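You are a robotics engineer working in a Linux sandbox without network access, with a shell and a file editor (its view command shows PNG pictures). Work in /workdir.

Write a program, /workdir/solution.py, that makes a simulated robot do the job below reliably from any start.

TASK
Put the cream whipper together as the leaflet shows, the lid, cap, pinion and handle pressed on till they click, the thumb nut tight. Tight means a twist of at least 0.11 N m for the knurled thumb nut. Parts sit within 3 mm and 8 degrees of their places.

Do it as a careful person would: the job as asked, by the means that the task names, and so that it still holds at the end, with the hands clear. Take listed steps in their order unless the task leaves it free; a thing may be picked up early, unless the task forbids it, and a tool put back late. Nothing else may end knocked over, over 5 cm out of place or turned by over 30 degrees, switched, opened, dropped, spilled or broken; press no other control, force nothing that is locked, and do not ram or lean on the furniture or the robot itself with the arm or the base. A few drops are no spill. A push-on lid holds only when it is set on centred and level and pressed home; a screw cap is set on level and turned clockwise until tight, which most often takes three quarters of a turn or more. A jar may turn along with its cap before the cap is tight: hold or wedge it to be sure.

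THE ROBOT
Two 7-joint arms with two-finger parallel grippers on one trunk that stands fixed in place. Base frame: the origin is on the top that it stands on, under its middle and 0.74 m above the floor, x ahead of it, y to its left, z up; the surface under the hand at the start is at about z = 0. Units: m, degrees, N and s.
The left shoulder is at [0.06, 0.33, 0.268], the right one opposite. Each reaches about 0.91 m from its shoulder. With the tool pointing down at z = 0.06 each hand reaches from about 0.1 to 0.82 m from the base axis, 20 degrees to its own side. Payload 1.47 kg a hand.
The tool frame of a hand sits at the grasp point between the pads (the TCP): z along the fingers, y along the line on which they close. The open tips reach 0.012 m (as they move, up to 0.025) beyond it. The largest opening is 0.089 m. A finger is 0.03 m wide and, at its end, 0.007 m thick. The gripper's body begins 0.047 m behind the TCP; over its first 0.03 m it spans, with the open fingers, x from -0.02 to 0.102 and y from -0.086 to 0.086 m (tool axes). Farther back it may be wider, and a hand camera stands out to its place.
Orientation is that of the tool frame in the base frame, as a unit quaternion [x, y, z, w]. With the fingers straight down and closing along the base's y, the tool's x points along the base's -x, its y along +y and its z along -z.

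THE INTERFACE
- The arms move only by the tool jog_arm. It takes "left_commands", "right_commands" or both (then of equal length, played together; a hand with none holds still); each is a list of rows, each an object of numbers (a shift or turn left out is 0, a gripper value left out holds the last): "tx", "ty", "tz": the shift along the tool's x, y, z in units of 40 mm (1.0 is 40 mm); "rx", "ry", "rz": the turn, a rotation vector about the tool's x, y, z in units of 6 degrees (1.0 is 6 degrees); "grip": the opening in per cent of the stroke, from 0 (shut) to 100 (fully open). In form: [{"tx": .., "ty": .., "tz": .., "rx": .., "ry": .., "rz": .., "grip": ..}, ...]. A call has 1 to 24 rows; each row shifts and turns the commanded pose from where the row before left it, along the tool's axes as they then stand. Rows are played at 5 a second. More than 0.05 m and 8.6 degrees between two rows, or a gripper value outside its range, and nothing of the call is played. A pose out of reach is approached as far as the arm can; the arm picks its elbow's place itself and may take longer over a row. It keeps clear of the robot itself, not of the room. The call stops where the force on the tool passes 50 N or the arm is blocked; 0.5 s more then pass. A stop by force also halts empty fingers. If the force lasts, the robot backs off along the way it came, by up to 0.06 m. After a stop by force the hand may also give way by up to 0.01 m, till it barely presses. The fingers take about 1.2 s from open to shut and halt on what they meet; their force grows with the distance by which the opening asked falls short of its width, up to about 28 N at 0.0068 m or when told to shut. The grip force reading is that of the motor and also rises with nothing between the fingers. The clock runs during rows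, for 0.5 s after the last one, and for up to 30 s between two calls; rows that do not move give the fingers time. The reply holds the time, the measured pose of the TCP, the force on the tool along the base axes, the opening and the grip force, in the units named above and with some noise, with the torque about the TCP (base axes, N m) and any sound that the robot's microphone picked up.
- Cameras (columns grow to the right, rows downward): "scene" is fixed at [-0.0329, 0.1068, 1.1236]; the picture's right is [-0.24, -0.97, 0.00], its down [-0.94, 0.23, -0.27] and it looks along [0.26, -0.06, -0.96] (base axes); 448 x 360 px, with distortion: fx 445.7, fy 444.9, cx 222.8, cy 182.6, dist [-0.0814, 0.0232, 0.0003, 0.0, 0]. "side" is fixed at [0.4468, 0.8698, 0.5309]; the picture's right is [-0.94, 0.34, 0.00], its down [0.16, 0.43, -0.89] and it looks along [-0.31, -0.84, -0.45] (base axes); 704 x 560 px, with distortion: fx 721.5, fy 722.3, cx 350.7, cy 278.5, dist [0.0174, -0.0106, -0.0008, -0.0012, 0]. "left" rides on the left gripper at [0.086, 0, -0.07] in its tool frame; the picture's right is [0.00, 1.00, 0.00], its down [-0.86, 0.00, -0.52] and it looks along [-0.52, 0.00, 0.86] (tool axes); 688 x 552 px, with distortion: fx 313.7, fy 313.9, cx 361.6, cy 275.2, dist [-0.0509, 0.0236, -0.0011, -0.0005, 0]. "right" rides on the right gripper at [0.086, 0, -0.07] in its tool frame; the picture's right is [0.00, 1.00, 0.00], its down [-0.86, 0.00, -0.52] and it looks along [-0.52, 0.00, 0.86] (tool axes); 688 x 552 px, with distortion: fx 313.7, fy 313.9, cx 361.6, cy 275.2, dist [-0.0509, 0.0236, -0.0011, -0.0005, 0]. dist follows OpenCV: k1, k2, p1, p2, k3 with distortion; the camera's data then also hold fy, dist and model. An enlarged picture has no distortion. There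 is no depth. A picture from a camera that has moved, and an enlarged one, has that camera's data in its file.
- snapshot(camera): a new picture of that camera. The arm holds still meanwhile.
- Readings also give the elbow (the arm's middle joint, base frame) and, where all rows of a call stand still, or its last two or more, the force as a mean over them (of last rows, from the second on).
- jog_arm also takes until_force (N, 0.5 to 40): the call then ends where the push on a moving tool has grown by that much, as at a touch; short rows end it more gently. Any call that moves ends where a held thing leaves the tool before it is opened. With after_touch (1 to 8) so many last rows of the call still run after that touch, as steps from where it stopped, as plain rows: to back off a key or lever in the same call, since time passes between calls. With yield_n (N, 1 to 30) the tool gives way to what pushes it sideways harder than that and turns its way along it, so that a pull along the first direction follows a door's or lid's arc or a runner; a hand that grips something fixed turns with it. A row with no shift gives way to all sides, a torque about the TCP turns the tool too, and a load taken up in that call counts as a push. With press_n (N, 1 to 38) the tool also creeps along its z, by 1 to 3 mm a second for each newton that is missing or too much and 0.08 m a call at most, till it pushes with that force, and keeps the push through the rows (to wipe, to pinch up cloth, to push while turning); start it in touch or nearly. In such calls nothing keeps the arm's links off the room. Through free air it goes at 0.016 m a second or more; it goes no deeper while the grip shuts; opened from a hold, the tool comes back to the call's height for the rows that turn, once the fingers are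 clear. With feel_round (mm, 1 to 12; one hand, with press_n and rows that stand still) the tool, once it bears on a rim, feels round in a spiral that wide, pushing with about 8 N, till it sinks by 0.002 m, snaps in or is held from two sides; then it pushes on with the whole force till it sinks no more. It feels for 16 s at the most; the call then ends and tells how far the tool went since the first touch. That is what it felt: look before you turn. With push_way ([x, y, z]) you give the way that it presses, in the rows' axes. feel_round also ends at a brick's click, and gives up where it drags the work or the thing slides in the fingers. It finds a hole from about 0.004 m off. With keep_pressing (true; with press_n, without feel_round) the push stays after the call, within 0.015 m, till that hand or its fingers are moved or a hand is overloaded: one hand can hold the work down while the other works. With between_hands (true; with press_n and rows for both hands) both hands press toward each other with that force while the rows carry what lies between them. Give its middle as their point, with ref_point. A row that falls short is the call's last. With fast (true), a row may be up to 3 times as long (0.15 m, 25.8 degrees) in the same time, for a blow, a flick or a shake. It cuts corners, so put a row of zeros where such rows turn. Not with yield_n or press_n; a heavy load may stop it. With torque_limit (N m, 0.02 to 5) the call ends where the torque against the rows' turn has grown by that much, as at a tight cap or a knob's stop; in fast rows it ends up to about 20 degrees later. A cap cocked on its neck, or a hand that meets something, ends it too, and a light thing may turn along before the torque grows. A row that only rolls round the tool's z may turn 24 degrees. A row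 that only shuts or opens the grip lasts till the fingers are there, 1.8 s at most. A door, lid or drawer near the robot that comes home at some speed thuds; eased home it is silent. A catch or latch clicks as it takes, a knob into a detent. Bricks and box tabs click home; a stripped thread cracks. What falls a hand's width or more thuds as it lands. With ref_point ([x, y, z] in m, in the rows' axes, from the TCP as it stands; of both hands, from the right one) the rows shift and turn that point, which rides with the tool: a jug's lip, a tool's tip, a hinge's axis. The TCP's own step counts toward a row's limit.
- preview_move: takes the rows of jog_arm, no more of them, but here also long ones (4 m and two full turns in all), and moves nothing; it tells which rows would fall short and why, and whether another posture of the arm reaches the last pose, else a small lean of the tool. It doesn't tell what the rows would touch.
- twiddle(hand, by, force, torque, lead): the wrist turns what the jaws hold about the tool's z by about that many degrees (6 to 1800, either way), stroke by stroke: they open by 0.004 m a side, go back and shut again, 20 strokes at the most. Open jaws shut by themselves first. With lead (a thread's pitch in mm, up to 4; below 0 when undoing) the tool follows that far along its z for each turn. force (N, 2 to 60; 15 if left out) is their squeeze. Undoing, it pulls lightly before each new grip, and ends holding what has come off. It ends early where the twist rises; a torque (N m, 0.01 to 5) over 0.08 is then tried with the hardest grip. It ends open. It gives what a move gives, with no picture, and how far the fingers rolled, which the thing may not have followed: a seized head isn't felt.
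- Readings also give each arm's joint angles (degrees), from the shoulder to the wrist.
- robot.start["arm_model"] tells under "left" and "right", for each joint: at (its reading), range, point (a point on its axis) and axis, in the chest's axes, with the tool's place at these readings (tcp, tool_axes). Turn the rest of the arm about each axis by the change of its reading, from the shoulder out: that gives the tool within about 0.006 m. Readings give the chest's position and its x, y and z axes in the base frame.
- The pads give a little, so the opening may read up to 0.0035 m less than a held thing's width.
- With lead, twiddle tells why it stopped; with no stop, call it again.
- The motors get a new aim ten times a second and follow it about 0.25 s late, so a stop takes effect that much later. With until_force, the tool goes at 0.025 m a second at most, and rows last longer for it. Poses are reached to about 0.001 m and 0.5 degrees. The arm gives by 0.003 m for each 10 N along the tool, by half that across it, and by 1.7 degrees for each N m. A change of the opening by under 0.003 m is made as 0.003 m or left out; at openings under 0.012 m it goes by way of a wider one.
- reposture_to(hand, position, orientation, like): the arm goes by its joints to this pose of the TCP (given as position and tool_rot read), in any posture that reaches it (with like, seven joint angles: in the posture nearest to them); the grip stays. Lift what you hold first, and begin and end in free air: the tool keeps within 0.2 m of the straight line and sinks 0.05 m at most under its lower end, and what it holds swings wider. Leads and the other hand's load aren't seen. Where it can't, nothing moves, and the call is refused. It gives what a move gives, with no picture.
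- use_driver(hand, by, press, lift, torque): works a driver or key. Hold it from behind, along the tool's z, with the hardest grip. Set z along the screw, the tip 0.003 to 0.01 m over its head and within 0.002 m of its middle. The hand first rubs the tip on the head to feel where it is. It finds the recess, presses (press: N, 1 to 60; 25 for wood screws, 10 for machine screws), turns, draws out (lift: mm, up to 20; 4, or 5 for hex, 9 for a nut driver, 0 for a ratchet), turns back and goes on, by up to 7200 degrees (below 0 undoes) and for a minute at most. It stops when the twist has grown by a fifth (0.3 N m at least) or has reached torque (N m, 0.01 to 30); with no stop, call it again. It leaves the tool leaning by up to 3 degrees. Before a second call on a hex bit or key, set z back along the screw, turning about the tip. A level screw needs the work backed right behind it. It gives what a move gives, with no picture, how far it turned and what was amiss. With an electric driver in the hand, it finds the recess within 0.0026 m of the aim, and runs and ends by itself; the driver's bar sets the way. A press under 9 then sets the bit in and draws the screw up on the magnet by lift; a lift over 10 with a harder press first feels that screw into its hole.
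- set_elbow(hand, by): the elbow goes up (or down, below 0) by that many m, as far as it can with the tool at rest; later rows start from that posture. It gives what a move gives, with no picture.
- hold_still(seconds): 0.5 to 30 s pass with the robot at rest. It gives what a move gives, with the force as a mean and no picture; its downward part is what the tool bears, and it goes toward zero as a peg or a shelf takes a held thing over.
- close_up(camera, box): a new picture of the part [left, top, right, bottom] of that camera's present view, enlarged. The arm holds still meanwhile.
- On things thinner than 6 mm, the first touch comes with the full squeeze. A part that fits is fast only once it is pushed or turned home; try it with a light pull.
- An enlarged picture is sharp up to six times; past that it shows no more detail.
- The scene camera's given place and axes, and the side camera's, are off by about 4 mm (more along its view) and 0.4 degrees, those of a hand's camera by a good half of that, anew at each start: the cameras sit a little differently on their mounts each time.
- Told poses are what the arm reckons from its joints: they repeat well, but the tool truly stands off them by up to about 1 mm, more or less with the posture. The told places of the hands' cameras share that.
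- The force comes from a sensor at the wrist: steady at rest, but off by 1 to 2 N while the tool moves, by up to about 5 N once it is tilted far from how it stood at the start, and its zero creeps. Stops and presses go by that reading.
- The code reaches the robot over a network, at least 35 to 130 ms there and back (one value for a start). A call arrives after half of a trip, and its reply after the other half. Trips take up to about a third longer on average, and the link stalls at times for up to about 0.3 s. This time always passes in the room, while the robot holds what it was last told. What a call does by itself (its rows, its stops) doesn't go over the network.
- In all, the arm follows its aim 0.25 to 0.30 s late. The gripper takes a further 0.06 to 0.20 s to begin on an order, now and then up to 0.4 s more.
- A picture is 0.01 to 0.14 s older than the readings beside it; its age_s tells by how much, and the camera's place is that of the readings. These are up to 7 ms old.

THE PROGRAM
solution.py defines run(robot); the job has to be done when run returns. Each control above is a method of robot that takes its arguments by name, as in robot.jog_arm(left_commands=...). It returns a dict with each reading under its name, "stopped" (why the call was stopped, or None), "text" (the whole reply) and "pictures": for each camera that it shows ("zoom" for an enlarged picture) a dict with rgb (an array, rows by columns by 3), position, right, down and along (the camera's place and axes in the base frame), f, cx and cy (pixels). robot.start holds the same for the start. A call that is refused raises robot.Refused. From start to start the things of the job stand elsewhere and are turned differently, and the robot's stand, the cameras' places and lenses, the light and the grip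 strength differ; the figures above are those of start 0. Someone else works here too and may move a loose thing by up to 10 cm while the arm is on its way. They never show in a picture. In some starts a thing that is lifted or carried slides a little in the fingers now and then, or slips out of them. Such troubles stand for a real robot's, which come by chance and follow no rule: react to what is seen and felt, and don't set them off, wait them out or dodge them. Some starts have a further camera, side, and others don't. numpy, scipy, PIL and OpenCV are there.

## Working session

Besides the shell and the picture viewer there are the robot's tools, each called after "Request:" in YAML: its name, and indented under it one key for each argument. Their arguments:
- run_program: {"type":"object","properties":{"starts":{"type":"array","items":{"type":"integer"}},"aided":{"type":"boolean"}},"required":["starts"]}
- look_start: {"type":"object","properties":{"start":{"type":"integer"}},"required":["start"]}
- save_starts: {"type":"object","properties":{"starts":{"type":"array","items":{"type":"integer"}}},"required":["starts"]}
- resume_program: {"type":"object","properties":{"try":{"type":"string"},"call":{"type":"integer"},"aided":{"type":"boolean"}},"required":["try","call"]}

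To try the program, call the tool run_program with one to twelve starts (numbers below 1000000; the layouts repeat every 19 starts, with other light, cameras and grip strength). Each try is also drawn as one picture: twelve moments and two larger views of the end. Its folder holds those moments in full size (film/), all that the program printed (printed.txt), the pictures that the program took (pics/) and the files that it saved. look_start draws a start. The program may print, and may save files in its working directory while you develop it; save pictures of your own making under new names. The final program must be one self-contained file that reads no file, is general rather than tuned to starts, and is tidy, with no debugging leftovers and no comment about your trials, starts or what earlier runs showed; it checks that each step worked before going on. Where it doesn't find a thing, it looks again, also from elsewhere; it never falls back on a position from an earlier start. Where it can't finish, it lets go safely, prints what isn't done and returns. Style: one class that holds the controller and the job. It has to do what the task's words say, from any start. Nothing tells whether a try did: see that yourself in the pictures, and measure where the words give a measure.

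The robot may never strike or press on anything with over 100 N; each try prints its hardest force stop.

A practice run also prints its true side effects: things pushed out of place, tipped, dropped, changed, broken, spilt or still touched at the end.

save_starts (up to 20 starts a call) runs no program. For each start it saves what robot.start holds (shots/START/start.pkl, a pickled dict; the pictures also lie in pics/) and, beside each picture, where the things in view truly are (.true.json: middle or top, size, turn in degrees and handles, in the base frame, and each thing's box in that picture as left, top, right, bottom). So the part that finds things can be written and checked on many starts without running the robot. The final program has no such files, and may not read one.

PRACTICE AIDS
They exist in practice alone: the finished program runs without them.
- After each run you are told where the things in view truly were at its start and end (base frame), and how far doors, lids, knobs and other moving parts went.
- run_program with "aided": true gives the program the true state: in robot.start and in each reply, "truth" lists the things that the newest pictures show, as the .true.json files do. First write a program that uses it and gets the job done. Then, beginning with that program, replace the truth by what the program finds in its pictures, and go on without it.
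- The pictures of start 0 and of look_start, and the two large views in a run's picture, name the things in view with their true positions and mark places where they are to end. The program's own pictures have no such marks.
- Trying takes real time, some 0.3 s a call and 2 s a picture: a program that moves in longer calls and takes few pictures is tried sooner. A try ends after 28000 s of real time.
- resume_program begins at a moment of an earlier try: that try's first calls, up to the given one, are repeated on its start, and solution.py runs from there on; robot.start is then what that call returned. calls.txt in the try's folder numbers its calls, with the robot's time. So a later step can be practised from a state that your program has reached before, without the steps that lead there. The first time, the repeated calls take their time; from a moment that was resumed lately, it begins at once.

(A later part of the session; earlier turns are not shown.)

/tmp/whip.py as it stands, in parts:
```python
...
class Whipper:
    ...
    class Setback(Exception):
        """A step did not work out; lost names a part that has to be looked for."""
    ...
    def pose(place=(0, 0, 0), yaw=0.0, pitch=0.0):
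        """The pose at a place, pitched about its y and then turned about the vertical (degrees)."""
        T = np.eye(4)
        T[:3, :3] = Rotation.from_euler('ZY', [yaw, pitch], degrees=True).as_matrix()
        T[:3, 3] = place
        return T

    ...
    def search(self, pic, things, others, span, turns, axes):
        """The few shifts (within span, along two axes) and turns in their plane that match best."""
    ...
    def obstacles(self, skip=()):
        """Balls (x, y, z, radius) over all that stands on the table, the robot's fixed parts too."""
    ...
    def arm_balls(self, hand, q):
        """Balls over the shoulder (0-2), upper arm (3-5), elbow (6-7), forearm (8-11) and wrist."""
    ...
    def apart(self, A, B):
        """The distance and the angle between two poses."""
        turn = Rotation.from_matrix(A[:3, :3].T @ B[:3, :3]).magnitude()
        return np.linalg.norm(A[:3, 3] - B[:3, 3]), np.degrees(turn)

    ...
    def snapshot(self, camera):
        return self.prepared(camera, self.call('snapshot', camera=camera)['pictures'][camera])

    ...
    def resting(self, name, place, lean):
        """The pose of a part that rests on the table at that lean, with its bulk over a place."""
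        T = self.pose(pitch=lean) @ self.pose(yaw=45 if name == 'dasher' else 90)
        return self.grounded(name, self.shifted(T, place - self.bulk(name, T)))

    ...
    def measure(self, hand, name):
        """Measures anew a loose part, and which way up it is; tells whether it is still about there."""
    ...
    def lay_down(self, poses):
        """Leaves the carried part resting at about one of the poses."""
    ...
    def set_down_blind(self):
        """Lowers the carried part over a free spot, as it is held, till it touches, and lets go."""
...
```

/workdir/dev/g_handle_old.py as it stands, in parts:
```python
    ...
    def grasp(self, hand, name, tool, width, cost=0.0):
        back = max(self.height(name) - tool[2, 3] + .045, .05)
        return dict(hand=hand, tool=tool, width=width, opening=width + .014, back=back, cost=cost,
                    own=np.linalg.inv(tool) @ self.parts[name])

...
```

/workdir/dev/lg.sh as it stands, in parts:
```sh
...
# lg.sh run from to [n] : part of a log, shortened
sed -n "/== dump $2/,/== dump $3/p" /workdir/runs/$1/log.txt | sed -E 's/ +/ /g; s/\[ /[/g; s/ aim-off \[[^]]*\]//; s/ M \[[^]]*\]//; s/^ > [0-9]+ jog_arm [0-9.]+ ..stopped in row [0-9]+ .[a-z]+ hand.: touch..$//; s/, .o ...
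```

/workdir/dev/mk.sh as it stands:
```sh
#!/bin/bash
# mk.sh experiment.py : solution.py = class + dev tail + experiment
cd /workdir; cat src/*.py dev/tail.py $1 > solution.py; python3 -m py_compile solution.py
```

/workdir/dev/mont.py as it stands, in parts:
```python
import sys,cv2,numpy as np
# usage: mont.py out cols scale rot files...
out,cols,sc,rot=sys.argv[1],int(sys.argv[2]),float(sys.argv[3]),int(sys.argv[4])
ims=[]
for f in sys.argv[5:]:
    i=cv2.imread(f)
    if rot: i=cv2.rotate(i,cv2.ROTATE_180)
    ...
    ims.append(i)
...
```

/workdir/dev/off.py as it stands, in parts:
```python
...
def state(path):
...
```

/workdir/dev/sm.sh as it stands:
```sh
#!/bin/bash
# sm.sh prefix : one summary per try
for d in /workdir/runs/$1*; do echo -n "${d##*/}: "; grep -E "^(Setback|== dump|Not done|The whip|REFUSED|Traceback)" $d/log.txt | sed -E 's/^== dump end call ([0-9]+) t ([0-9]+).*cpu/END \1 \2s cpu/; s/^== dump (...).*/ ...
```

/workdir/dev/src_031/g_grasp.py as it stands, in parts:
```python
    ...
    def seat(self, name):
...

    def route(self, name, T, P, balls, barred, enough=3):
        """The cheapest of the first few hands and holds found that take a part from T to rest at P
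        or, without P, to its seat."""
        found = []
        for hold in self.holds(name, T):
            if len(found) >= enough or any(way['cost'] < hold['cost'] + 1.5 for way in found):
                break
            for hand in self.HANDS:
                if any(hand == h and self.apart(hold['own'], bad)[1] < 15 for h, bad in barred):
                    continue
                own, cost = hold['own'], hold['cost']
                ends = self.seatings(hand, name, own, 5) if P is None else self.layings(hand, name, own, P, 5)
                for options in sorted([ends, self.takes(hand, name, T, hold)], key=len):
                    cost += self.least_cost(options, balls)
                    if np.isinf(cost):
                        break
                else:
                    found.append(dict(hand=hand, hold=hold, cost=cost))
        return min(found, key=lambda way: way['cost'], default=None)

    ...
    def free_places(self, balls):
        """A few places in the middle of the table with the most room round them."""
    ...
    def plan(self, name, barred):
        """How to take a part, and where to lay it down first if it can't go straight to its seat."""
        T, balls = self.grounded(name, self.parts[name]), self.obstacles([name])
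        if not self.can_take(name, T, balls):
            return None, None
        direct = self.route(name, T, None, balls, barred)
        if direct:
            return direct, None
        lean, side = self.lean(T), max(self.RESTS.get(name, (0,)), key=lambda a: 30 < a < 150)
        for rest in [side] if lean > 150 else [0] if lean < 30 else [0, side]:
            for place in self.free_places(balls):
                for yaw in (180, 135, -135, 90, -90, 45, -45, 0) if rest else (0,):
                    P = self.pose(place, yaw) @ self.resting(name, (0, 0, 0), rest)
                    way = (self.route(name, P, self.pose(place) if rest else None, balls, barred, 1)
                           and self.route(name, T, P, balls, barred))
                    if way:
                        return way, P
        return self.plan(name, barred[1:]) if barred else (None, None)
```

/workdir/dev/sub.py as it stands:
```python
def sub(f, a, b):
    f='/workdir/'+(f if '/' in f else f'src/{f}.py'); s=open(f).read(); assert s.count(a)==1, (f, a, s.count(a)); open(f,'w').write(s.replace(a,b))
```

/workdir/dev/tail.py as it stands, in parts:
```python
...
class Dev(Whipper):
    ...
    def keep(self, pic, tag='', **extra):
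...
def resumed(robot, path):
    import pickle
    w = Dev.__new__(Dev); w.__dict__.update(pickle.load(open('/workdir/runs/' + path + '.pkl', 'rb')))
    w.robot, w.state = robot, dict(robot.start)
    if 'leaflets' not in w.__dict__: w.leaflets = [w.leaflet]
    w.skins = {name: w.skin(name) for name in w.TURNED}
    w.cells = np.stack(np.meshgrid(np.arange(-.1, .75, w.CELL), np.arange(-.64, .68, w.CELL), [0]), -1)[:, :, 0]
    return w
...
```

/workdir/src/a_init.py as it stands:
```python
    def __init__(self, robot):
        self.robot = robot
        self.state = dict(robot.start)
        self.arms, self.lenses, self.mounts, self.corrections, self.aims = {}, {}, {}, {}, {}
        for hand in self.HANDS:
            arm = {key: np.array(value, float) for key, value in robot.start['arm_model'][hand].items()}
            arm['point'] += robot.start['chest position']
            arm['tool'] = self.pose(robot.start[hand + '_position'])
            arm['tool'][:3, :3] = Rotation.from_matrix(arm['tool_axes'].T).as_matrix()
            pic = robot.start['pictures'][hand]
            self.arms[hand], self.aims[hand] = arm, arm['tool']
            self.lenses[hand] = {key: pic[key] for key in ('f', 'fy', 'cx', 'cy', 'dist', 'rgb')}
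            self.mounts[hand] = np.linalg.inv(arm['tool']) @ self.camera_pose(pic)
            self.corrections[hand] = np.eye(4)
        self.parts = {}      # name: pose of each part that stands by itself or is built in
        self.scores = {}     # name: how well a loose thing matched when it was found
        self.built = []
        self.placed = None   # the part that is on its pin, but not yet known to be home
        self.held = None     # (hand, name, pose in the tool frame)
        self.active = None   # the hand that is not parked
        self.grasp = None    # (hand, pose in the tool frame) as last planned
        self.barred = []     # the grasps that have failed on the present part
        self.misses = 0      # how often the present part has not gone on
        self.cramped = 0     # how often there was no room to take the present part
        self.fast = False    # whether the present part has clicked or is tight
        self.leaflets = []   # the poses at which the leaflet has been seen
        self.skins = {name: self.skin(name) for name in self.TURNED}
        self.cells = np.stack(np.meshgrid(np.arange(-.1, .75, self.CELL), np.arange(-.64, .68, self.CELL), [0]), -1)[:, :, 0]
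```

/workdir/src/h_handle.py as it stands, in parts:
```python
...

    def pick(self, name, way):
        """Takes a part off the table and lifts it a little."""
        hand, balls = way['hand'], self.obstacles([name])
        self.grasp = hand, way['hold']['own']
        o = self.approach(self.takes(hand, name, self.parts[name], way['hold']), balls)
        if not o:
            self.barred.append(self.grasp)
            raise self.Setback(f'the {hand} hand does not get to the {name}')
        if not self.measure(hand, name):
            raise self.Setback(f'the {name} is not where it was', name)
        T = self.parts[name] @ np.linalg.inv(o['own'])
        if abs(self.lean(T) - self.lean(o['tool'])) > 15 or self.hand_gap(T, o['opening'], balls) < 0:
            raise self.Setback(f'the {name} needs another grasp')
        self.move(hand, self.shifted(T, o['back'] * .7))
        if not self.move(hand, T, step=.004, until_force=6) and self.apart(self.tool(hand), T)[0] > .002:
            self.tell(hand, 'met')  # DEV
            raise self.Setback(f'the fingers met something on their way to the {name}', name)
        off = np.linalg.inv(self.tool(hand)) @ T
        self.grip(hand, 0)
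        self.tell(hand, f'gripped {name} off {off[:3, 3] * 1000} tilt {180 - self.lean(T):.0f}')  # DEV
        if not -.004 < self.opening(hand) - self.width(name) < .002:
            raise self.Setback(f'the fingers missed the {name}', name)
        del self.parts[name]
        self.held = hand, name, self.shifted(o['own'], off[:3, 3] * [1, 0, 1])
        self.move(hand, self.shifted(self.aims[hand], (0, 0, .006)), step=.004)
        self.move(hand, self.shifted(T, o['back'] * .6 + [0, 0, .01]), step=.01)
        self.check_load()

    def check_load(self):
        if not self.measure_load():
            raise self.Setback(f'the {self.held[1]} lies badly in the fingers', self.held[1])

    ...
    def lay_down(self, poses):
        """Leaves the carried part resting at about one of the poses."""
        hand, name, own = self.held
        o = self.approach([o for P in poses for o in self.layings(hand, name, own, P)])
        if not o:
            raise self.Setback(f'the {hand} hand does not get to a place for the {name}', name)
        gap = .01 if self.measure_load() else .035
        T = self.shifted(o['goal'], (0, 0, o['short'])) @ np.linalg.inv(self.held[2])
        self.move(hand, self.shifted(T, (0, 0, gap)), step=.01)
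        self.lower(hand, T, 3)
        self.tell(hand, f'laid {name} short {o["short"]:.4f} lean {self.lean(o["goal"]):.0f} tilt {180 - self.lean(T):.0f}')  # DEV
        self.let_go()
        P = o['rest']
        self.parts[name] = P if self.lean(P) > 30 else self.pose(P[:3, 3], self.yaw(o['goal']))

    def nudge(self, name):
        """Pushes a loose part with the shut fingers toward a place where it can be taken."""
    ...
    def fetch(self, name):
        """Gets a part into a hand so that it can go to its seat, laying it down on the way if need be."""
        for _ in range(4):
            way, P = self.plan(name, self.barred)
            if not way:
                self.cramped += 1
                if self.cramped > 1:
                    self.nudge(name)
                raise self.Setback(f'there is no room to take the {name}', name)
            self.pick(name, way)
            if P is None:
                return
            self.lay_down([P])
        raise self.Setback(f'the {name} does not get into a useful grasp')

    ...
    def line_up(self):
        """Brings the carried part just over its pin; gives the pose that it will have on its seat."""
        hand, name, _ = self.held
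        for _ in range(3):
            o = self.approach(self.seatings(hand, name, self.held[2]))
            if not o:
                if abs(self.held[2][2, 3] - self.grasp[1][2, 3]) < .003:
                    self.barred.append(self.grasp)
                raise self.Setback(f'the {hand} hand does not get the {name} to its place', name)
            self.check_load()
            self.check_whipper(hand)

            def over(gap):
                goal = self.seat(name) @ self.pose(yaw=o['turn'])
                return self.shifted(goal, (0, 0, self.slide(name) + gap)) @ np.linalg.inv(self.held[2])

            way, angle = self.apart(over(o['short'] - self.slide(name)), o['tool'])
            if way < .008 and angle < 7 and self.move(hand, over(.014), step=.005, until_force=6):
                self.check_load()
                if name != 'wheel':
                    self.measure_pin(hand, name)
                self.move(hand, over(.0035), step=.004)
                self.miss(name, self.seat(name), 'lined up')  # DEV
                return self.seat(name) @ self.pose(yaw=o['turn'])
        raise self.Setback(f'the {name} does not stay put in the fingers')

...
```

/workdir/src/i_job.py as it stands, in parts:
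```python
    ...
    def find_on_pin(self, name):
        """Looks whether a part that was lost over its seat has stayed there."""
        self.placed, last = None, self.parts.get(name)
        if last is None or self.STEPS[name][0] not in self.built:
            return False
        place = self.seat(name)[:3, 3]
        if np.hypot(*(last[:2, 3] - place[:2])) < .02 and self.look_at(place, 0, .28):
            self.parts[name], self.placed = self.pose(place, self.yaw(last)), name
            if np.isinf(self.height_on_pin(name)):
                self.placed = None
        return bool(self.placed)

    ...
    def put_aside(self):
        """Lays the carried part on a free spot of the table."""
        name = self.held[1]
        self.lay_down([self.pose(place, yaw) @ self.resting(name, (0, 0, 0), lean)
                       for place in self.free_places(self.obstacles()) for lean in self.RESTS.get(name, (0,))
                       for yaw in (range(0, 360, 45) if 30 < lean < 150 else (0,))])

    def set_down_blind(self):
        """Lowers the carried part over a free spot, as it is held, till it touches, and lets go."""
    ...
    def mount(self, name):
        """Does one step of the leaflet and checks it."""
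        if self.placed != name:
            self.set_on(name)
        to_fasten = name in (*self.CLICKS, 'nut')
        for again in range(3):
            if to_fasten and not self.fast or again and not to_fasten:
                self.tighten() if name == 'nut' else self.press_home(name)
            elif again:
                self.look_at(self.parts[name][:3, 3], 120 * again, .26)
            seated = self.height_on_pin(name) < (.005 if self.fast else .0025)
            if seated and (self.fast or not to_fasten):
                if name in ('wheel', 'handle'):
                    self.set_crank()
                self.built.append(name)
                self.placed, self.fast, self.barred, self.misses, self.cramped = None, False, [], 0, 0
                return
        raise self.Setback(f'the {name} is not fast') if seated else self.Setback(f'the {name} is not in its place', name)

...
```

Request:
run_program:
  starts: [84,89,79,83]
  aided: true

```text
start 84: the program ran to its end; ended at 386 s after 259 calls; force stops 0; side effects: none; picture: runs/034_start84/film.png
truly, at the start (base frame, m): whipper jar middle [0.284, -0.005, 0.055], turned -44.0 degrees; wooden dasher middle [0.398, 0.198, 0.062], turned -161.0 degrees; rubber sealing ring middle [0.45, 0.383, 0.004], turned -99.0 degrees; black spacer middle [0.493, -0.295, 0.005], turned -62.0 degrees; crank wheel middle [0.367, -0.367, 0.012], turned 160.0 degrees; whipper lid middle [0.333, -0.195, 0.028], turned -14.0 degrees; strainer cap middle [0.485, -0.028, 0.009], turned 151.0 degrees; brass pinion middle [0.225, 0.259, 0.01], turned 97.0 degrees; knurled thumb nut middle [0.208, -0.186, 0.008], turned 2.0 degrees; crank handle middle [0.247, 0.155, 0.009], turned 133.0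 degrees; whipper leaflet middle [0.66, 0.184, 0.133], turned -93.0 degrees; cream pancheon middle [0.682, -0.41, 0.04], turned -90.0 degrees
truly, at the end (base frame, m): whipper jar middle [0.284, -0.005, 0.055], turned -44.0 degrees; wooden dasher middle [0.285, -0.006, 0.071], turned -150.0 degrees; rubber sealing ring middle [0.285, -0.005, 0.098], turned -5.0 degrees; black spacer middle [0.493, -0.295, 0.005], turned -62.0 degrees; crank wheel middle [0.367, -0.367, 0.012], turned 160.0 degrees; whipper lid middle [0.333, -0.195, 0.028], turned -14.0 degrees; strainer cap middle [0.485, -0.028, 0.009], turned 151.0 degrees; brass pinion middle [0.225, 0.259, 0.01], turned 97.0 degrees; knurled thumb nut middle [0.208, -0.186, 0.008], turned 2.0 degrees; crank handle middle [0.247, 0.155, 0.009], turned 133.0 degrees; whipper leaflet middle [0.66, 0.184, 0.133], turned -93.0 degrees

start 89: the program ran to its end; ended at 336 s after 225 calls; force stops 0; side effects: none; picture: runs/034_start89/film.png
truly, at the start (base frame, m): whipper jar middle [0.184, -0.095, 0.055], turned 29.0 degrees; wooden dasher middle [0.424, 0.165, 0.062], turned 171.0 degrees; rubber sealing ring middle [0.344, 0.402, 0.004], turned 111.0 degrees; black spacer middle [0.421, 0.018, 0.005], turned 18.0 degrees; crank wheel middle [0.256, -0.454, 0.012], turned -152.0 degrees; whipper lid middle [0.394, -0.263, 0.028], turned 10.0 degrees; strainer cap middle [0.39, -0.156, 0.009], turned 37.0 degrees; brass pinion middle [0.312, 0.094, 0.01], turned 141.0 degrees; knurled thumb nut middle [0.39, -0.365, 0.008], turned -112.0 degrees; crank handle middle [0.236, 0.115, 0.009], turned 33.0 degrees; whipper leaflet middle [0.668, -0.079, 0.133], turned -73.0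 degrees
truly, at the end (base frame, m): whipper jar middle [0.184, -0.095, 0.055], turned 29.0 degrees; wooden dasher middle [0.184, -0.094, 0.071], turned -141.0 degrees; rubber sealing ring middle [0.184, -0.095, 0.098], turned 11.0 degrees; black spacer middle [0.421, 0.018, 0.005], turned 18.0 degrees; crank wheel middle [0.256, -0.454, 0.012], turned -152.0 degrees; whipper lid middle [0.394, -0.263, 0.028], turned 10.0 degrees; strainer cap middle [0.39, -0.156, 0.009], turned 37.0 degrees; brass pinion middle [0.312, 0.094, 0.01], turned 141.0 degrees; knurled thumb nut middle [0.39, -0.365, 0.008], turned -112.0 degrees; crank handle middle [0.236, 0.115, 0.009], turned 33.0 degrees

start 79: the program ran to its end; ended at 693 s after 447 calls; force stops 0; side effects: none; picture: runs/034_start79/film.png
truly, at the start (base frame, m): whipper jar middle [0.205, 0.067, 0.055], turned -144.0 degrees; wooden dasher middle [0.38, 0.193, 0.062], turned -57.0 degrees; rubber sealing ring middle [0.464, 0.404, 0.004], turned -83.0 degrees; black spacer middle [0.275, -0.053, 0.005], turned -165.0 degrees; crank wheel middle [0.483, -0.37, 0.012], turned 14.0 degrees; whipper lid middle [0.321, -0.21, 0.028], turned -6.0 degrees; strainer cap middle [0.338, -0.399, 0.009], turned 8.0 degrees; brass pinion middle [0.4, 0.017, 0.01], turned 72.0 degrees; knurled thumb nut middle [0.47, -0.056, 0.008], turned -47.0 degrees; crank handle middle [0.198, 0.238, 0.009], turned 117.0 degrees; whipper leaflet middle [0.663, -0.037, 0.133], turned -84.0 degrees; cream pancheon middle [0.682, -0.46, 0.04], turned -90.0 degrees
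truly, at the end (base frame, m): whipper jar middle [0.205, 0.067, 0.055], turned -144.0 degrees; wooden dasher middle [0.318, 0.317, 0.029], turned 43.0 degrees; rubber sealing ring middle [0.464, 0.404, 0.004], turned -83.0 degrees; black spacer middle [0.275, -0.053, 0.005], turned -165.0 degrees; crank wheel middle [0.483, -0.37, 0.012], turned 14.0 degrees; whipper lid middle [0.321, -0.21, 0.028], turned -6.0 degrees; strainer cap middle [0.338, -0.399, 0.009], turned 8.0 degrees; brass pinion middle [0.4, 0.017, 0.01], turned 72.0 degrees; knurled thumb nut middle [0.47, -0.056, 0.008], turned -47.0 degrees; crank handle middle [0.198, 0.238, 0.009], turned 117.0 degrees

start 83: the program ran to its end; ended at 516 s after 304 calls; force stops 0; side effects: none; picture: runs/034_start83/film.png
truly, at the start (base frame, m): whipper jar middle [0.238, 0.138, 0.055], turned 66.0 degrees; wooden dasher middle [0.415, 0.139, 0.062], turned 79.0 degrees; rubber sealing ring middle [0.439, 0.369, 0.004], turned -76.0 degrees; black spacer middle [0.458, 0.008, 0.005], turned -3.0 degrees; crank wheel middle [0.3, -0.333, 0.012], turned -108.0 degrees; whipper lid middle [0.287, -0.096, 0.028], turned 93.0 degrees; strainer cap middle [0.398, -0.116, 0.009], turned 158.0 degrees; brass pinion middle [0.257, 0.298, 0.01], turned -14.0 degrees; knurled thumb nut middle [0.228, -0.218, 0.008], turned -37.0 degrees; crank handle middle [0.379, 0.516, 0.009], turned 16.0 degrees; whipper leaflet middle [0.673, 0.252, 0.133], turned -100.0 degrees
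truly, at the end (base frame, m): whipper jar middle [0.237, 0.138, 0.055], turned 66.0 degrees; wooden dasher middle [0.237, 0.138, 0.071], turned -60.0 degrees; rubber sealing ring middle [0.237, 0.137, 0.098], turned 105.0 degrees; black spacer middle [0.458, 0.008, 0.005], turned -3.0 degrees; crank wheel middle [0.3, -0.333, 0.012], turned -108.0 degrees; whipper lid middle [0.287, -0.096, 0.028], turned 93.0 degrees; strainer cap middle [0.398, -0.116, 0.009], turned 158.0 degrees; brass pinion middle [0.257, 0.298, 0.01], turned -14.0 degrees; knurled thumb nut middle [0.228, -0.218, 0.008], turned -37.0 degrees; crank handle middle [0.379, 0.516, 0.009], turned 16.0 degrees; whipper leaflet middle [0.673, 0.252, 0.133], turned -100.0 degrees
```

```bash
cd /workdir && dev/sm.sh 034 700; for s in 79; do echo "== $s"; grep -A400 "LETTING GO" runs/034_start$s/log.txt | grep -vE "identify|still there|^spot|  -> |carry|^leaflet" | cut -c1-210 | head -60; done; grep -h "TRUTH ring" runs/034*/log.txt
```

```text
034_start79: das !dasher has slipped out of the fingers. 19x!fingers met something on their way to the dasher. Not done: dasher, ring, lid, cap, pinion, spacer, wheel, nut, handle. END 447 692s cpu 187 
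034_start83: das !dasher has slipped out of the fingers. rin !ring has slipped out of the fingers. Setback: there is no room to take the ring. lid END 304 514s cpu 164 
034_start84: das !dasher has slipped out of the fingers. rin 2x!ring has slipped out of the fingers. lid END 259 384s cpu 78 
034_start89: das !dasher has slipped out of the fingers. rin !ring has slipped out of the fingers. lid END 225 334s cpu 78 
== 79
LETTING GO
   SLIP 119 jog_arm 162.8 at [380.7 194.  198.3] None
Setback: the dasher has slipped out of the fingers.
k060_measure_dasher s85 at [360.62 271.01  28.5 ] lean 89.6 yaw 132.9 ERR [ 1.01 -0.71 -0.12] tilt 90
   > 138 jog_arm 201.4 ["left hand out of reach, approached as far as the arm can: row 1 (row 1: the arm would meet the robot's body; short by 0.019 m and 1.0 degrees)"]
   > 139 jog_arm 203.2 ["left hand out of reach, approached as far as the arm can: row 6 (row 6: the arm would meet the robot's body; short by 0.004 m and 0.0 degrees)"]
  met l t 203.2 F [-0.1, 0.6, 0.8] M [0.02, 0.04, 0.0] w 0.032
Setback: the fingers met something on their way to the dasher.
   > 140 jog_arm 204.2 ["left hand out of reach, approached as far as the arm can: row 2 (row 2: the arm would meet the robot's body; short by 0.004 m and 0.0 degrees)"]
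k063_measure_dasher s86 at [360.6  271.13  28.25] lean 89.8 yaw 132.8 ERR [ 0.97 -0.6  -0.52] tilt 90
   > 155 jog_arm 229.7 ["left hand out of reach, approached as far as the arm can: row 1 (row 1: the arm would meet the robot's body; short by 0.018 m and 0.0 degrees)"]
   > 156 jog_arm 230.9 ["left hand out of reach, approached as far as the arm can: row 3 (row 3: the arm would meet the robot's body; short by 0.004 m and 0.0 degrees)"]
  met l t 230.9 F [-0.1, 0.5, 0.8] M [0.03, 0.05, 0.0] w 0.032
Setback: the fingers met something on their way to the dasher.
   > 157 jog_arm 231.8 ["left hand out of reach, approached as far as the arm can: row 1 (row 1: the arm would meet the robot's body; short by 0.005 m and 0.0 degrees)"]
k066_measure_dasher s85 at [360.59 271.    28.21] lean 89.8 yaw 132.8 ERR [ 0.98 -0.72 -0.57] tilt 90
   > 172 jog_arm 257.9 ["left hand out of reach, approached as far as the arm can: row 1 (row 1: the arm would meet the robot's body; short by 0.018 m and 0.0 degrees)"]
   > 173 jog_arm 259.1 ["left hand out of reach, approached as far as the arm can: row 3 (row 3: the arm would meet the robot's body; short by 0.004 m and 0.0 degrees)"]
  met l t 259.1 F [-0.2, 0.7, 1.2] M [0.05, 0.07, 0.0] w 0.032
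Setback: the fingers met something on their way to the dasher.
   > 174 jog_arm 259.9 ["left hand out of reach, approached as far as the arm can: row 1 (row 1: the arm would meet the robot's body; short by 0.005 m and 0.0 degrees)"]
   > 175 jog_arm 260.7 ["left hand out of reach, approached as far as the arm can: row 1 (row 1: the arm would meet the robot's body; short by 0.02 m and 0.0 degrees)"]
k069_measure_dasher s84 at [360.55 271.1   28.31] lean 89.8 yaw 132.8 ERR [ 0.92 -0.64 -0.5 ] tilt 90
   > 189 jog_arm 283.7 ["left hand out of reach, approached as far as the arm can: row 1 (row 1: the arm would meet the robot's body; short by 0.013 m and 0.0 degrees)"]
   > 190 jog_arm 284.5 ["left hand out of reach, approached as far as the arm can: row 1 (row 1: the arm would meet the robot's body; short by 0.004 m and 0.0 degrees)"]
  met l t 284.5 F [-0.1, 0.5, 1.2] M [0.06, 0.07, 0.01] w 0.0316
Setback: the fingers met something on their way to the dasher.
k072_measure_dasher s85 at [360.4  270.99  28.25] lean 89.8 yaw 132.8 ERR [ 0.77 -0.75 -0.51] tilt 90
   > 206 jog_arm 311.2 ["left hand out of reach, approached as far as the arm can: row 1 (row 1: the arm would meet the robot's body; short by 0.018 m and 0.0 degrees)"]
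   > 207 jog_arm 312.4 ["left hand out of reach, approached as far as the arm can: row 3 (row 3: the arm would meet the robot's body; short by 0.004 m and 0.0 degrees)"]
  met l t 312.4 F [0.2, 0.6, 1.1] M [0.04, 0.1, -0.03] w 0.0316
Setback: the fingers met something on their way to the dasher.
   > 208 jog_arm 313.2 ["left hand out of reach, approached as far as the arm can: row 1 (row 1: the arm would meet the robot's body; short by 0.005 m and 0.0 degrees)"]
k075_measure_dasher s85 at [360.76 271.07  28.2 ] lean 89.8 yaw 132.8 ERR [ 1.12 -0.66 -0.56] tilt 90
   > 223 jog_arm 338.4 ["left hand out of reach, approached as far as the arm can: row 1 (row 1: the arm would meet the robot's body; short by 0.018 m and 0.0 degrees)"]
   > 224 jog_arm 339.6 ["left hand out of reach, approached as far as the arm can: row 3 (row 3: the arm would meet the robot's body; short by 0.004 m and 0.0 degrees)"]
  met l t 339.6 F [-0.4, 0.5, 1.1] M [0.05, 0.03, 0.03] w 0.032
Setback: the fingers met something on their way to the dasher.
   > 225 jog_arm 340.5 ["left hand out of reach, approached as far as the arm can: row 1 (row 1: the arm would meet the robot's body; short by 0.004 m and 0.0 degrees)"]
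k078_measure_dasher s85 at [360.44 270.88  28.15] lean 89.8 yaw 132.8 ERR [ 0.81 -0.85 -0.59] tilt 90
   > 240 jog_arm 365.6 ["left hand out of reach, approached as far as the arm can: row 1 (row 1: the arm would meet the robot's body; short by 0.015 m and 0.0 degrees)"]
   > 241 jog_arm 366.6 ["left hand out of reach, approached as far as the arm can: row 2 (row 2: the arm would meet the robot's body; short by 0.004 m and 0.0 degrees)"]
  met l t 366.6 F [0.2, 0.7, 0.7] M [0.0, 0.05, -0.02] w 0.0316
Setback: the fingers met something on their way to the dasher.
k081_measure_dasher s85 at [360.66 271.    28.29] lean 89.8 yaw 132.8 ERR [ 1.04 -0.73 -0.53] tilt 90
   > 257 jog_arm 393.3 ["left hand out of reach, approached as far as the arm can: row 1 (row 1: the arm would meet the robot's body; short by 0.018 m and 0.0 degrees)"]
   > 258 jog_arm 394.6 ["left hand out of reach, approached as far as the arm can: row 3 (row 3: the arm would meet the robot's body; short by 0.004 m and 0.0 degrees)"]
  met l t 394.6 F [0.1, 0.6, 1.1] M [0.04, 0.08, -0.02] w 0.0324
Setback: the fingers met something on their way to the dasher.
   > 259 jog_arm 395.4 ["left hand out of reach, approached as far as the arm can: row 1 (row 1: the arm would meet the robot's body; short by 0.005 m and 0.0 degrees)"]
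k084_measure_dasher s86 at [360.53 271.05  28.13] lean 89.7 yaw 132.8 ERR [ 0.92 -0.66 -0.59] tilt 90
   > 274 jog_arm 418.8 ["left hand out of reach, approached as far as the arm can: row 1 (row 1: the arm would meet the robot's body; short by 0.018 m and 0.0 degrees)"]
   > 275 jog_arm 420.0 ["left hand out of reach, approached as far as the arm can: row 3 (row 3: the arm would meet the robot's body; short by 0.004 m and 0.0 degrees)"]
  met l t 420.0 F [-0.2, 0.7, 0.8] M [0.01, 0.03, 0.01] w 0.0324
Setback: the fingers met something on their way to the dasher.
   > 276 jog_arm 420.8 ["left hand out of reach, approached as far as the arm can: row 1 (row 1: the arm would meet the robot's body; short by 0.005 m and 0.0 degrees)"]
k087_measure_dasher s85 at [360.75 270.85  28.34] lean 89.8 yaw 132.7 ERR [ 1.13 -0.87 -0.49] tilt 90
   > 291 jog_arm 444.3 ["left hand out of reach, approached as far as the arm can: row 1 (row 1: the arm would meet the robot's body; short by 0.018 m and 0.0 degrees)"]
   > 292 jog_arm 445.5 ["left hand out of reach, approached as far as the arm can: row 3 (row 3: the arm would meet the robot's body; short by 0.004 m and 0.0 degrees)"]
  met l t 445.5 F [-0.1, 0.4, 0.8] M [0.03, 0.03, 0.02] w 0.0324
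   TRUTH ring [236. 138. 109.] -> [237. 137.  98.] tilt 0 call 300
   TRUTH ring [354. 101.  44.] -> [359.  94.   4.] tilt 180 call 225
   TRUTH ring [285.  -5. 110.] -> [285.  -5.  98.] tilt 180 call 255
   TRUTH ring [185. -95. 110.] -> [184. -95.  98.] tilt 180 call 221
```

```bash
cd /workdir && python3 - <<'E'
import glob,re,collections
H=collections.defaultdict(collections.Counter)
for f in glob.glob('runs/02[5-9]*/log.txt')+glob.glob('runs/03[01]*/log.txt'):
    part=None; snap=False
    for l in open(f):
        if l.startswith('== dump'): part=l.split()[2]
        if 'heard: snap' in l: snap=True; continue
        if snap:
            m=re.search(r'pressed (\d+)',l); H[part][int(m[1]) if m else 0]+=1; snap=False
for p in H: print(p,sorted(H[p].items()))
E
grep -h -B3 "pressed 32" runs/03[01]*/log.txt | cut -c1-150 | head -12
```

```text
lid [(20, 17), (26, 12), (32, 14)]
cap [(14, 7), (20, 13), (26, 20), (32, 3)]
pinion [(14, 4), (20, 13), (26, 22), (32, 2)]
handle [(8, 1), (14, 19), (20, 13)]
  pressed 20 left 1.4 side [0.23 1.35] r t 347.7 F [0.1, -2.0, 19.8] M [0.01, 0.19, 0.01] w 0.0161
  pressed 26 left 1.4 side [0.33 1.35] r t 349.8 F [-0.6, -2.0, 26.8] M [-0.07, 0.1, 0.02] w 0.0161
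   > 238 jog_arm 351.8 ['heard: snap']
  pressed 32 left 0.3 side [-0.17  0.85] r t 351.8 F [-0.6, -1.4, 32.1] M [-0.02, 0.11, 0.0] w 0.0161
--
  pressed 20 left 2.0 side [ 0.08 -0.68] l t 272.2 F [-0.1, -0.3, 19.9] M [0.04, -0.08, 0.0] w 0.0155
  pressed 26 left 2.0 side [ 0.18 -0.58] l t 274.2 F [-0.6, -0.3, 25.2] M [0.11, -0.05, 0.0] w 0.016
   > 203 jog_arm 276.3 ['heard: snap']
  pressed 32 left 0.7 side [ 0.48 -0.48] l t 276.3 F [1.3, 1.3, 32.6] M [0.08, -0.12, 0.06] w 0.0165
--
  pressed 20 left 2.1 side [-0.12 -0.32] l t 330.9 F [-0.1, 2.2, 21.0] M [0.18, -0.1, 0.01] w 0.0
  pressed 26 left 2.1 side [-0.02 -0.02] l t 332.9 F [-1.0, 0.8, 26.0] M [0.1, -0.08, 0.0] w 0.0
```

```bash
cd /workdir && . dev/env; python3 - <<'E'
import sys; sys.path.insert(0,'dev')
from sub import sub
sub('a_init', "self.barred = []     # the grasps that have failed on the present part", "self.failures = []   # the grasps that have failed on the present part, once for each time")
sub('g_grasp', "def route(self, name, T, P, balls, barred, enough=3):", "def route(self, name, T, P, balls, failures, enough=3):")
sub('g_grasp', '''        or, without P, to its seat."""''', '''        or, without P, to its seat. Those that have failed twice are left out."""''')
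sub('g_grasp', "if any(hand == h and self.apart(hold['own'], bad)[1] < 15 for h, bad in barred):", "if sum(hand == h and self.apart(hold['own'], bad)[1] < 15 for h, bad in failures) > 1:")
s=open('src/g_grasp.py').read()
s=s.replace("return self.plan(name, barred[1:]) if barred else (None, None)", "return self.plan(name, failures[2:]) if len(failures) > 1 else (None, None)").replace('barred','failures')
open('src/g_grasp.py','w').write(s)
sub('h_handle', '''    def pick(self, name, way):''', '''    def failure(self, what, lost=None, times=1):
        """A setback that counts against the present grasp."""
        self.failures += [self.grasp] * times
        return self.Setback(what, lost)

    def pick(self, name, way):''')
sub('h_handle', '''            self.barred.append(self.grasp)
            raise self.Setback(f'the {hand} hand does not get to the {name}')
        if not self.measure(hand, name):
            raise self.Setback(f'the {name} is not where it was', name)''', '''            raise self.failure(f'the {hand} hand does not get to the {name}', times=2)
        if not self.measure(hand, name):
            raise self.failure(f'the {name} is not where it was', name)''')
sub('h_handle', "raise self.Setback(f'the {name} needs another grasp')", "raise self.failure(f'the {name} needs another grasp')")
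sub('h_handle', "raise self.Setback(f'the fingers met something on their way to the {name}', name)", "raise self.failure(f'the fingers do not get round the {name}', name)")
sub('h_handle', "raise self.Setback(f'the fingers missed the {name}', name)", "raise self.failure(f'the fingers missed the {name}', name)")
sub('h_handle', "raise self.Setback(f'the {self.held[1]} lies badly in the fingers', self.held[1])", "raise self.failure(f'the {self.held[1]} lies badly in the fingers', self.held[1])")
sub('h_handle', '''        """Leaves the carried part resting at about one of the poses."""''', '''        """Leaves the carried part resting at about one of the poses; tells whether the hand got there."""''')
sub('h_handle', '''            raise self.Setback(f'the {hand} hand does not get to a place for the {name}', name)
''', '''            return False
''')
sub('h_handle', '''self.pose(P[:3, 3], self.yaw(o['goal']))
''', '''self.pose(P[:3, 3], self.yaw(o['goal']))
        return True
''')
sub('h_handle', "self.plan(name, self.barred)", "self.plan(name, self.failures)")
sub('h_handle', '''            self.lay_down([P])
''', '''            if not self.lay_down([P]):
                raise self.failure(f'the {way["hand"]} hand does not get to a place for the {name}', name)
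''')
sub('h_handle', '''                if abs(self.held[2][2, 3] - self.grasp[1][2, 3]) < .003:
                    self.barred.append(self.grasp)
                raise self.Setback(f'the {hand} hand does not get the {name} to its place', name)
''', '''                as_planned = abs(self.held[2][2, 3] - self.grasp[1][2, 3]) < .003
                raise self.failure(f'the {hand} hand does not get the {name} to its place', name, 1 + as_planned)
''')
sub('h_handle', "raise self.Setback(f'the {name} does not stay put in the fingers')", "raise self.failure(f'the {name} does not come into line with its place', name)")
sub('i_job', '''        name = self.held[1]
        self.lay_down([self.pose(place, yaw) @ self.resting(name, (0, 0, 0), lean)
                       for place in self.free_places(self.obstacles()) for lean in self.RESTS.get(name, (0,))
                       for yaw in (range(0, 360, 45) if 30 < lean < 150 else (0,))])
''', '''        name = self.held[1]
        if not self.lay_down([self.pose(place, yaw) @ self.resting(name, (0, 0, 0), lean)
                              for place in self.free_places(self.obstacles()) for lean in self.RESTS.get(name, (0,))
                              for yaw in (range(0, 360, 45) if 30 < lean < 150 else (0,))]):
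            self.set_down_blind()
''')
sub('i_job', "self.placed, self.fast, self.barred, self.misses, self.cramped", "self.placed, self.fast, self.failures, self.misses, self.cramped")
sub('dev/tail.py', "    if 'leaflets' not in w.__dict__", "    w.failures = []\n    if 'leaflets' not in w.__dict__")
E
grep -n "barred" src/*.py dev/t_*.py; grep -h -B12 "does not get the pinion to its place" runs/031_start111/log.txt runs/031_start82/log.txt | cut -c1-260
```

```text
  laid pinion short 0.0000 lean 90 tilt 10 r t 434.9 F [-0.5, -0.4, 1.5] M [-0.04, -0.01, 0.01] w 0.0189
k104_measure_pinion s62 at [392.26 177.4    9.38] lean 90.0 yaw 89.1 ERR [-1.72 -1.99 -0.62] tilt 90
  gripped pinion off [-0.25 -0.31 -0.24] tilt 20 r t 456.0 F [-0.8, -0.3, 2.1] M [0.04, -0.03, 0.03] w 0.0191
k105_load_pinion s75 at [381.84 176.3   47.08] lean 89.9 yaw -168.5 own [-16.57  -0.92  29.25] change [-0.57 -0.92  0.73] rot [-0.42  0.08  0.  ] ERR [-0.15 -1.1  -0.89] tilt 90
  carry 0 False [0.07 0.08 0.08 0.08 0.08 0.08 0.08 0.07]
k106_load_pinion s78 at [383.31 178.4   40.94] lean 14.1 yaw -121.9 own [-16.56  -0.68  29.19] change [ 0.02  0.24 -0.06] rot [-1.35 -0.05  0.  ] ERR [-0.73 -1.03 -0.48] tilt 14
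   > 307 jog_arm 466.7 ['stopped in row 5 (right hand): touch']
  laid pinion short 0.0000 lean 14 tilt 56 r t 466.7 F [0.6, 0.3, -1.7] M [0.13, 0.32, 0.06] w 0.0191
   TRUTH pinion [381. 181.  16.] -> [385. 179.  14.] tilt 0 call 308
k107_measure_pinion s70 at [383.72 178.99  -0.31] lean 0.0 yaw -120.4 ERR [-1.28 -0.01 -0.31] tilt 0
  gripped pinion off [-0.06 -0.37 -0.01] tilt 10 r t 485.8 F [-0.7, 0.0, 0.7] M [0.02, -0.12, 0.03] w 0.0189
k108_load_pinion s72 at [386.09 183.61  39.03] lean 0.2 yaw -120.4 own [ 3.99 -0.53 29.49] change [ 0.36 -0.53  0.17] rot [-0.33  0.1  -0.  ] ERR [-0.96 -0.37 -0.97] tilt 0
Setback: the right hand does not get the pinion to its place.
--
  gripped pinion off [ 0.18 -0.21  0.1 ] tilt 20 r t 406.8 F [-0.1, 0.2, 0.1] M [-0.05, -0.01, -0.02] w 0.0189
k119_load_pinion s77 at [382.05 316.41  47.96] lean 90.0 yaw 173.3 own [-15.91  -0.03  28.72] change [-0.33 -0.03 -0.14] rot [-0.19 -0.11  0.  ] ERR [ 1.05 -0.58 -0.05] tilt 90
  carry 0 False [0.07 0.07 0.08 0.08 0.08 0.08 0.08 0.08 0.08 0.07 0.07]
k120_load_pinion s73 at [380.66 315.42  41.59] lean 14.1 yaw 179.6 own [-15.9   -0.03  28.73] change [0.01 0.01 0.01] rot [-0.08  0.03  0.  ] ERR [-0.38  0.84  0.17] tilt 14
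   > 292 jog_arm 417.8 ['the right forearm leant on something, up to 16 N']
  laid pinion short 0.0000 lean 14 tilt 56 r t 417.8 F [-0.3, 0.0, -0.2] M [-0.05, 0.0, -0.08] w 0.0189
   TRUTH pinion [380. 320.  17.] -> [380. 317.  14.] tilt 0 call 293
   > 293 jog_arm 419.1 ['the right forearm leant on something, up to 16 N']
   > 294 jog_arm 420.5 ['the right forearm leant on something, up to 16 N']
k121_measure_pinion s65 at [379.08 316.76  -0.1 ] lean 0.0 yaw 179.8 ERR [-0.92 -0.24 -0.1 ] tilt 0
  gripped pinion off [-0.21 -0.53  0.13] tilt 10 r t 439.5 F [-0.3, -0.1, 0.4] M [0.0, -0.04, -0.01] w 0.0189
k122_load_pinion s72 at [376.86 311.85  39.83] lean 0.6 yaw -180.0 own [-4.04 -0.14 29.58] change [-0.13 -0.14  0.11] rot [ 0.58  0.04 -0.  ] ERR [-1.03 -0.27 -0.17] tilt 1
Setback: the right hand does not get the pinion to its place.
```

```bash
cd /workdir && grep -c "leant" runs/*/log.txt | grep -v ":0"; cat runs/02[5-9]*/log.txt runs/03*/log.txt | grep "^   > " | sed -E "s/^   > [0-9]+ //; s/[0-9.]+/N/g; s/(left|right)/X/g" | cut -c1-170 | sort | uniq -c | sort -rn | head -40; ls runs/031_start82 | grep -v "^k"; ls runs/031_start82/film
```

```text
runs/031_start82/log.txt:3
    692 jog_arm N ['head pan, tilt: [N, N]']
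    551 jog_arm N ['stopped in row N (X hand): touch']
    312 reposture_to N ['head pan, tilt: [N, N]']
    153 jog_arm N ['heard: snap']
     70 twiddle N ['fingers rolled: N', 'strokes: N']
     60 jog_arm N ["X hand out of reach, approached as far as the arm can: row N (row N: the arm would meet the robot's body; short by N m and N degrees)"]
     34 twiddle N ['fingers rolled: N', 'strokes: N', 'stopped: the twist at the wrist rose to the torque asked for']
     24 jog_arm N ['head pan, tilt: [N, N]', 'stopped in row N (X hand): touch']
      8 jog_arm N ['head pan, tilt: [N, N]', 'heard: snap']
      4 twiddle N ['head pan, tilt: [N, N]', 'fingers rolled: N', 'strokes: N']
      3 jog_arm N ['the X forearm leant on something, up to N N']
      2 twiddle N ['head pan, tilt: [N, N]', 'fingers rolled: N', 'strokes: N', 'stopped: the twist at the wrist rose to the torque asked for']
      2 preview_move N ["X hand would fall short: row N, N (row N: the arm would meet the robot's body; short by N m and N degrees; no clear posture reaches the last pose from he
      2 jog_arm N ['heard: thud']
      2 jog_arm N ['X hand out of reach, approached as far as the arm can: row N (row N: the arm is stretched; short by N m and N degrees)']
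      1 twiddle N ['fingers rolled: N', 'strokes: N', 'stopped: the grip shut on nothing']
      1 preview_move N ['X hand would fall short: row N, N, N, N, N, N, N, N, N (row N: the arm would meet the other arm; short by N m and N degrees; another posture of the arm r
      1 preview_move N ['X hand would fall short: row N, N, N, N, N, N, N, N (row N: the arm would meet the other arm; short by N m and N degrees; another posture of the arm reac
      1 preview_move N ["X hand would fall short: row N, N, N, N, N, N, N, N, N (row N: the arm would meet the robot's body; short by N m and N degrees; another posture of the ar
      1 preview_move N ["X hand would fall short: row N, N, N, N, N, N, N, N (row N: the arm would meet the robot's body; short by N m and N degrees; another posture of the arm r
      1 jog_arm N ['the X tool went since the first touch: [N, -N, -N]']
      1 jog_arm N ['the X tool went since the first touch: [-N, -N, -N]']
      1 jog_arm N ['stopped in row N (X hand): the held thing X the tool; the commanded pose is now the measured one']
      1 jog_arm N ['heard: thud, thud']
      1 jog_arm N ['X hand out of reach, approached as far as the arm can: row N (row N: the arm would meet the other arm; short by N m and N degrees)']
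      1 jog_arm N ['X hand out of reach, approached as far as the arm can: row N (row N: the arm is stretched; short by N m and N degrees)', 'head pan, tilt: [N, N]']
calls.txt
film
film.png
log.txt
pics
printed.txt
solution.py
state_cap.pkl
state_dasher.pkl
state_end.pkl
state_handle.pkl
state_lid.pkl
state_nut.pkl
state_pinion.pkl
state_ring.pkl
state_spacer.pkl
state_wheel.pkl
00_0s.png
01_41s.png
02_80s.png
03_134s.png
04_190s.png
05_262s.png
06_349s.png
07_460s.png
08_573s.png
09_674s.png
10_857s.png
11_994s.png
```

```bash
cd /workdir && . dev/env; grep -B14 -A6 "> 292 jog" runs/031_start82/log.txt | cut -c1-250; cat > dev/e17.py <<'E'
def run(robot):
    w = resumed(robot, '031_start82/state_pinion')
    print(robot.start['text'])
    q = np.array([w.state['right_joint angles']])
    c, r, T = w.arm_balls('right', q)
    balls = w.obstacles(['pinion'])
    for i in range(5, 15):
        d = np.linalg.norm(balls[:, :3] - c[0, i], axis=1) - balls[:, 3] - r[i]
        print(i, c[0, i] * 1000, round(d.min() * 1000), balls[d.argmin()] * 1000)
    for cam in ('scene', 'side', 'left'):
        try: w.keep(w.snapshot(cam), 'x' + cam)
        except robot.Refused as e: print(e)
E
dev/mk.sh dev/e17.py
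```

```text
leaflet 1.6 6 (array([574., -44.]), 6)
k115_measure_pinion s67 at [492.72 355.37   9.46] lean 90.0 yaw 111.0 ERR [-1.36 -0.64 -0.54] tilt 90
  gripped pinion off [ 0.02  0.24 -0.21] tilt 5 l t 369.4 F [-0.2, 0.1, 0.3] M [-0.02, -0.04, 0.03] w 0.0195
k116_load_pinion s69 at [494.37 356.12  49.34] lean 90.0 yaw 23.6 own [18.4  -0.56 18.55] change [ 1.4  -0.56  0.22] rot [-0.15 -0.04 -0.  ] ERR [-0.7   0.1  -0.66] tilt 90
  carry 0 False [0.07 0.07 0.07 0.07 0.07]
k117_load_pinion s69 at [391.17 319.66  49.6 ] lean 89.9 yaw -40.2 own [18.51 -0.57 18.45] change [ 0.1  -0.   -0.11] rot [-0.13  0.04 -0.  ] ERR [-0.83 -0.38 -0.37] tilt 90
   > 267 jog_arm 380.1 ['stopped in row 5 (left hand): touch']
  laid pinion short 0.0000 lean 90 tilt 5 l t 380.1 F [0.1, 0.1, 0.2] M [0.0, -0.01, 0.04] w 0.0195
REFUSED 275 reposture_to [ 23.  40.   7.  44. -20.  93. -73.] {'hand': 'right', 'position': array([0.35, 0.32, 0.29]), 'like': array([  71.69,   62.98,   10.  ,   13.96,  -28.57,   96.76, -109.5 ]), 'orientation': array([ 0.  ,  0.98, -0.  ,  0.17])}
k118_measure_pinion s62 at [392.71 316.63   9.71] lean 90.0 yaw 89.3 ERR [ 0.71 -0.39 -0.29] tilt 90
  gripped pinion off [ 0.18 -0.21  0.1 ] tilt 20 r t 406.8 F [-0.1, 0.2, 0.1] M [-0.05, -0.01, -0.02] w 0.0189
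k119_load_pinion s77 at [382.05 316.41  47.96] lean 90.0 yaw 173.3 own [-15.91  -0.03  28.72] change [-0.33 -0.03 -0.14] rot [-0.19 -0.11  0.  ] ERR [ 1.05 -0.58 -0.05] tilt 90
  carry 0 False [0.07 0.07 0.08 0.08 0.08 0.08 0.08 0.08 0.08 0.07 0.07]
k120_load_pinion s73 at [380.66 315.42  41.59] lean 14.1 yaw 179.6 own [-15.9   -0.03  28.73] change [0.01 0.01 0.01] rot [-0.08  0.03  0.  ] ERR [-0.38  0.84  0.17] tilt 14
   > 292 jog_arm 417.8 ['the right forearm leant on something, up to 16 N']
  laid pinion short 0.0000 lean 14 tilt 56 r t 417.8 F [-0.3, 0.0, -0.2] M [-0.05, 0.0, -0.08] w 0.0189
   TRUTH pinion [380. 320.  17.] -> [380. 317.  14.] tilt 0 call 293
   > 293 jog_arm 419.1 ['the right forearm leant on something, up to 16 N']
   > 294 jog_arm 420.5 ['the right forearm leant on something, up to 16 N']
k121_measure_pinion s65 at [379.08 316.76  -0.1 ] lean 0.0 yaw 179.8 ERR [-0.92 -0.24 -0.1 ] tilt 0
  gripped pinion off [-0.21 -0.53  0.13] tilt 10 r t 439.5 F [-0.3, -0.1, 0.4] M [0.0, -0.04, -0.01] w 0.0189
```

Request:
resume_program:
  try: "031_start82"
  call: 293
  aided: true

```text
start 82: the program ran to its end; ended at 421 s after 3 calls; force stops 0; side effects: none; picture: runs/035_start82/film.png
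truly, at the start (base frame, m): whipper jar middle [0.363, -0.069, 0.055], turned -165.0 degrees; wooden dasher middle [0.35, 0.146, 0.062], turned -98.0 degrees; rubber sealing ring middle [0.209, 0.47, 0.004], turned -44.0 degrees; black spacer middle [0.259, 0.196, 0.005], turned 165.0 degrees; crank wheel middle [0.223, -0.409, 0.012], turned 125.0 degrees; whipper lid middle [0.181, -0.011, 0.028], turned 162.0 degrees; strainer cap middle [0.222, -0.279, 0.009], turned -55.0 degrees; brass pinion middle [0.481, 0.351, 0.01], turned -159.0 degrees; knurled thumb nut middle [0.241, -0.164, 0.008], turned 168.0 degrees; crank handle middle [0.159, 0.114, 0.009], turned -168.0 degrees; whipper leaflet middle [0.58, -0.042, 0.133], turned -84.0 degrees
truly, at the end (base frame, m): whipper jar middle [0.363, -0.071, 0.055], turned -164.0 degrees; wooden dasher middle [0.364, -0.071, 0.071], turned -109.0 degrees; rubber sealing ring middle [0.363, -0.071, 0.098], turned -43.0 degrees; black spacer middle [0.259, 0.196, 0.005], turned 165.0 degrees; crank wheel middle [0.223, -0.409, 0.012], turned 125.0 degrees; whipper lid middle [0.363, -0.071, 0.13], turned 131.0 degrees; strainer cap middle [0.398, -0.057, 0.125], turned -133.0 degrees; brass pinion middle [0.379, 0.318, 0.014], turned -103.0 degrees; knurled thumb nut middle [0.241, -0.164, 0.008], turned 168.0 degrees; crank handle middle [0.159, 0.114, 0.009], turned -168.0 degrees; ribbed dairy paddle middle [0.632, 0.49, 0.005], turned -95.0 degrees; whipper leaflet middle [0.58, -0.042, 0.133], turned -84.0 degrees; ribbed dairy paddle middle [0.632, 0.58, 0.005], turned -86.0 degrees
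```

```bash
cd /workdir && . dev/env; grep -E "^right_(joint|elbow|pos)|^[0-9]+ \[|camera" runs/035_start82/log.txt | cut -c1-200; ls runs/035_start82/*.png; python3 dev/mont.py v/a.png 2 1 0 runs/035_start82/k*xscene.png $(ls runs/035_start82/k*xside.png 2>/dev/null) runs/035_start82/film/11*.png
```

```text
right_position: [0.3799, 0.3012, 0.0496]
right_joint angles: [15.2, 67.5, 56.5, 104.4, 12.9, -14.1, -75.6]
right_elbow: [0.3199, -0.214, 0.3538]
5 [ 255.86 -276.79  352.12] 143 [  59.9 -330.   210.    50. ]
6 [ 336.21 -229.65  326.38] 149 [ 372.12 -121.    156.89    0.  ]
7 [ 304.54 -198.22  380.31] 191 [ 372.12 -121.    156.89    0.  ]
8 [ 372.28 -130.93  335.49] 134 [ 372.12 -121.    156.89    0.  ]
9 [355.75 -76.83 294.25] 96 [375.41 -99.92 156.89   0.  ]
10 [339.22 -22.73 253.02] 54 [333.27 -32.11 154.56   0.  ]
11 [322.69  31.36 211.78] 41 [333.14 -31.18 153.76   0.  ]
12 [312.39  72.01 150.41] 55 [344.89 -15.93 115.56   0.  ]
13 [299.93  98.91 190.68] 94 [333.14 -31.18 153.76   0.  ]
14 [379.56 118.23 171.05] 98 [366.26 -13.34 115.58   0.  ]
runs/035_start82/film.png
runs/035_start82/k115_xscene.png
runs/035_start82/k116_xside.png
runs/035_start82/k117_xleft.png
```

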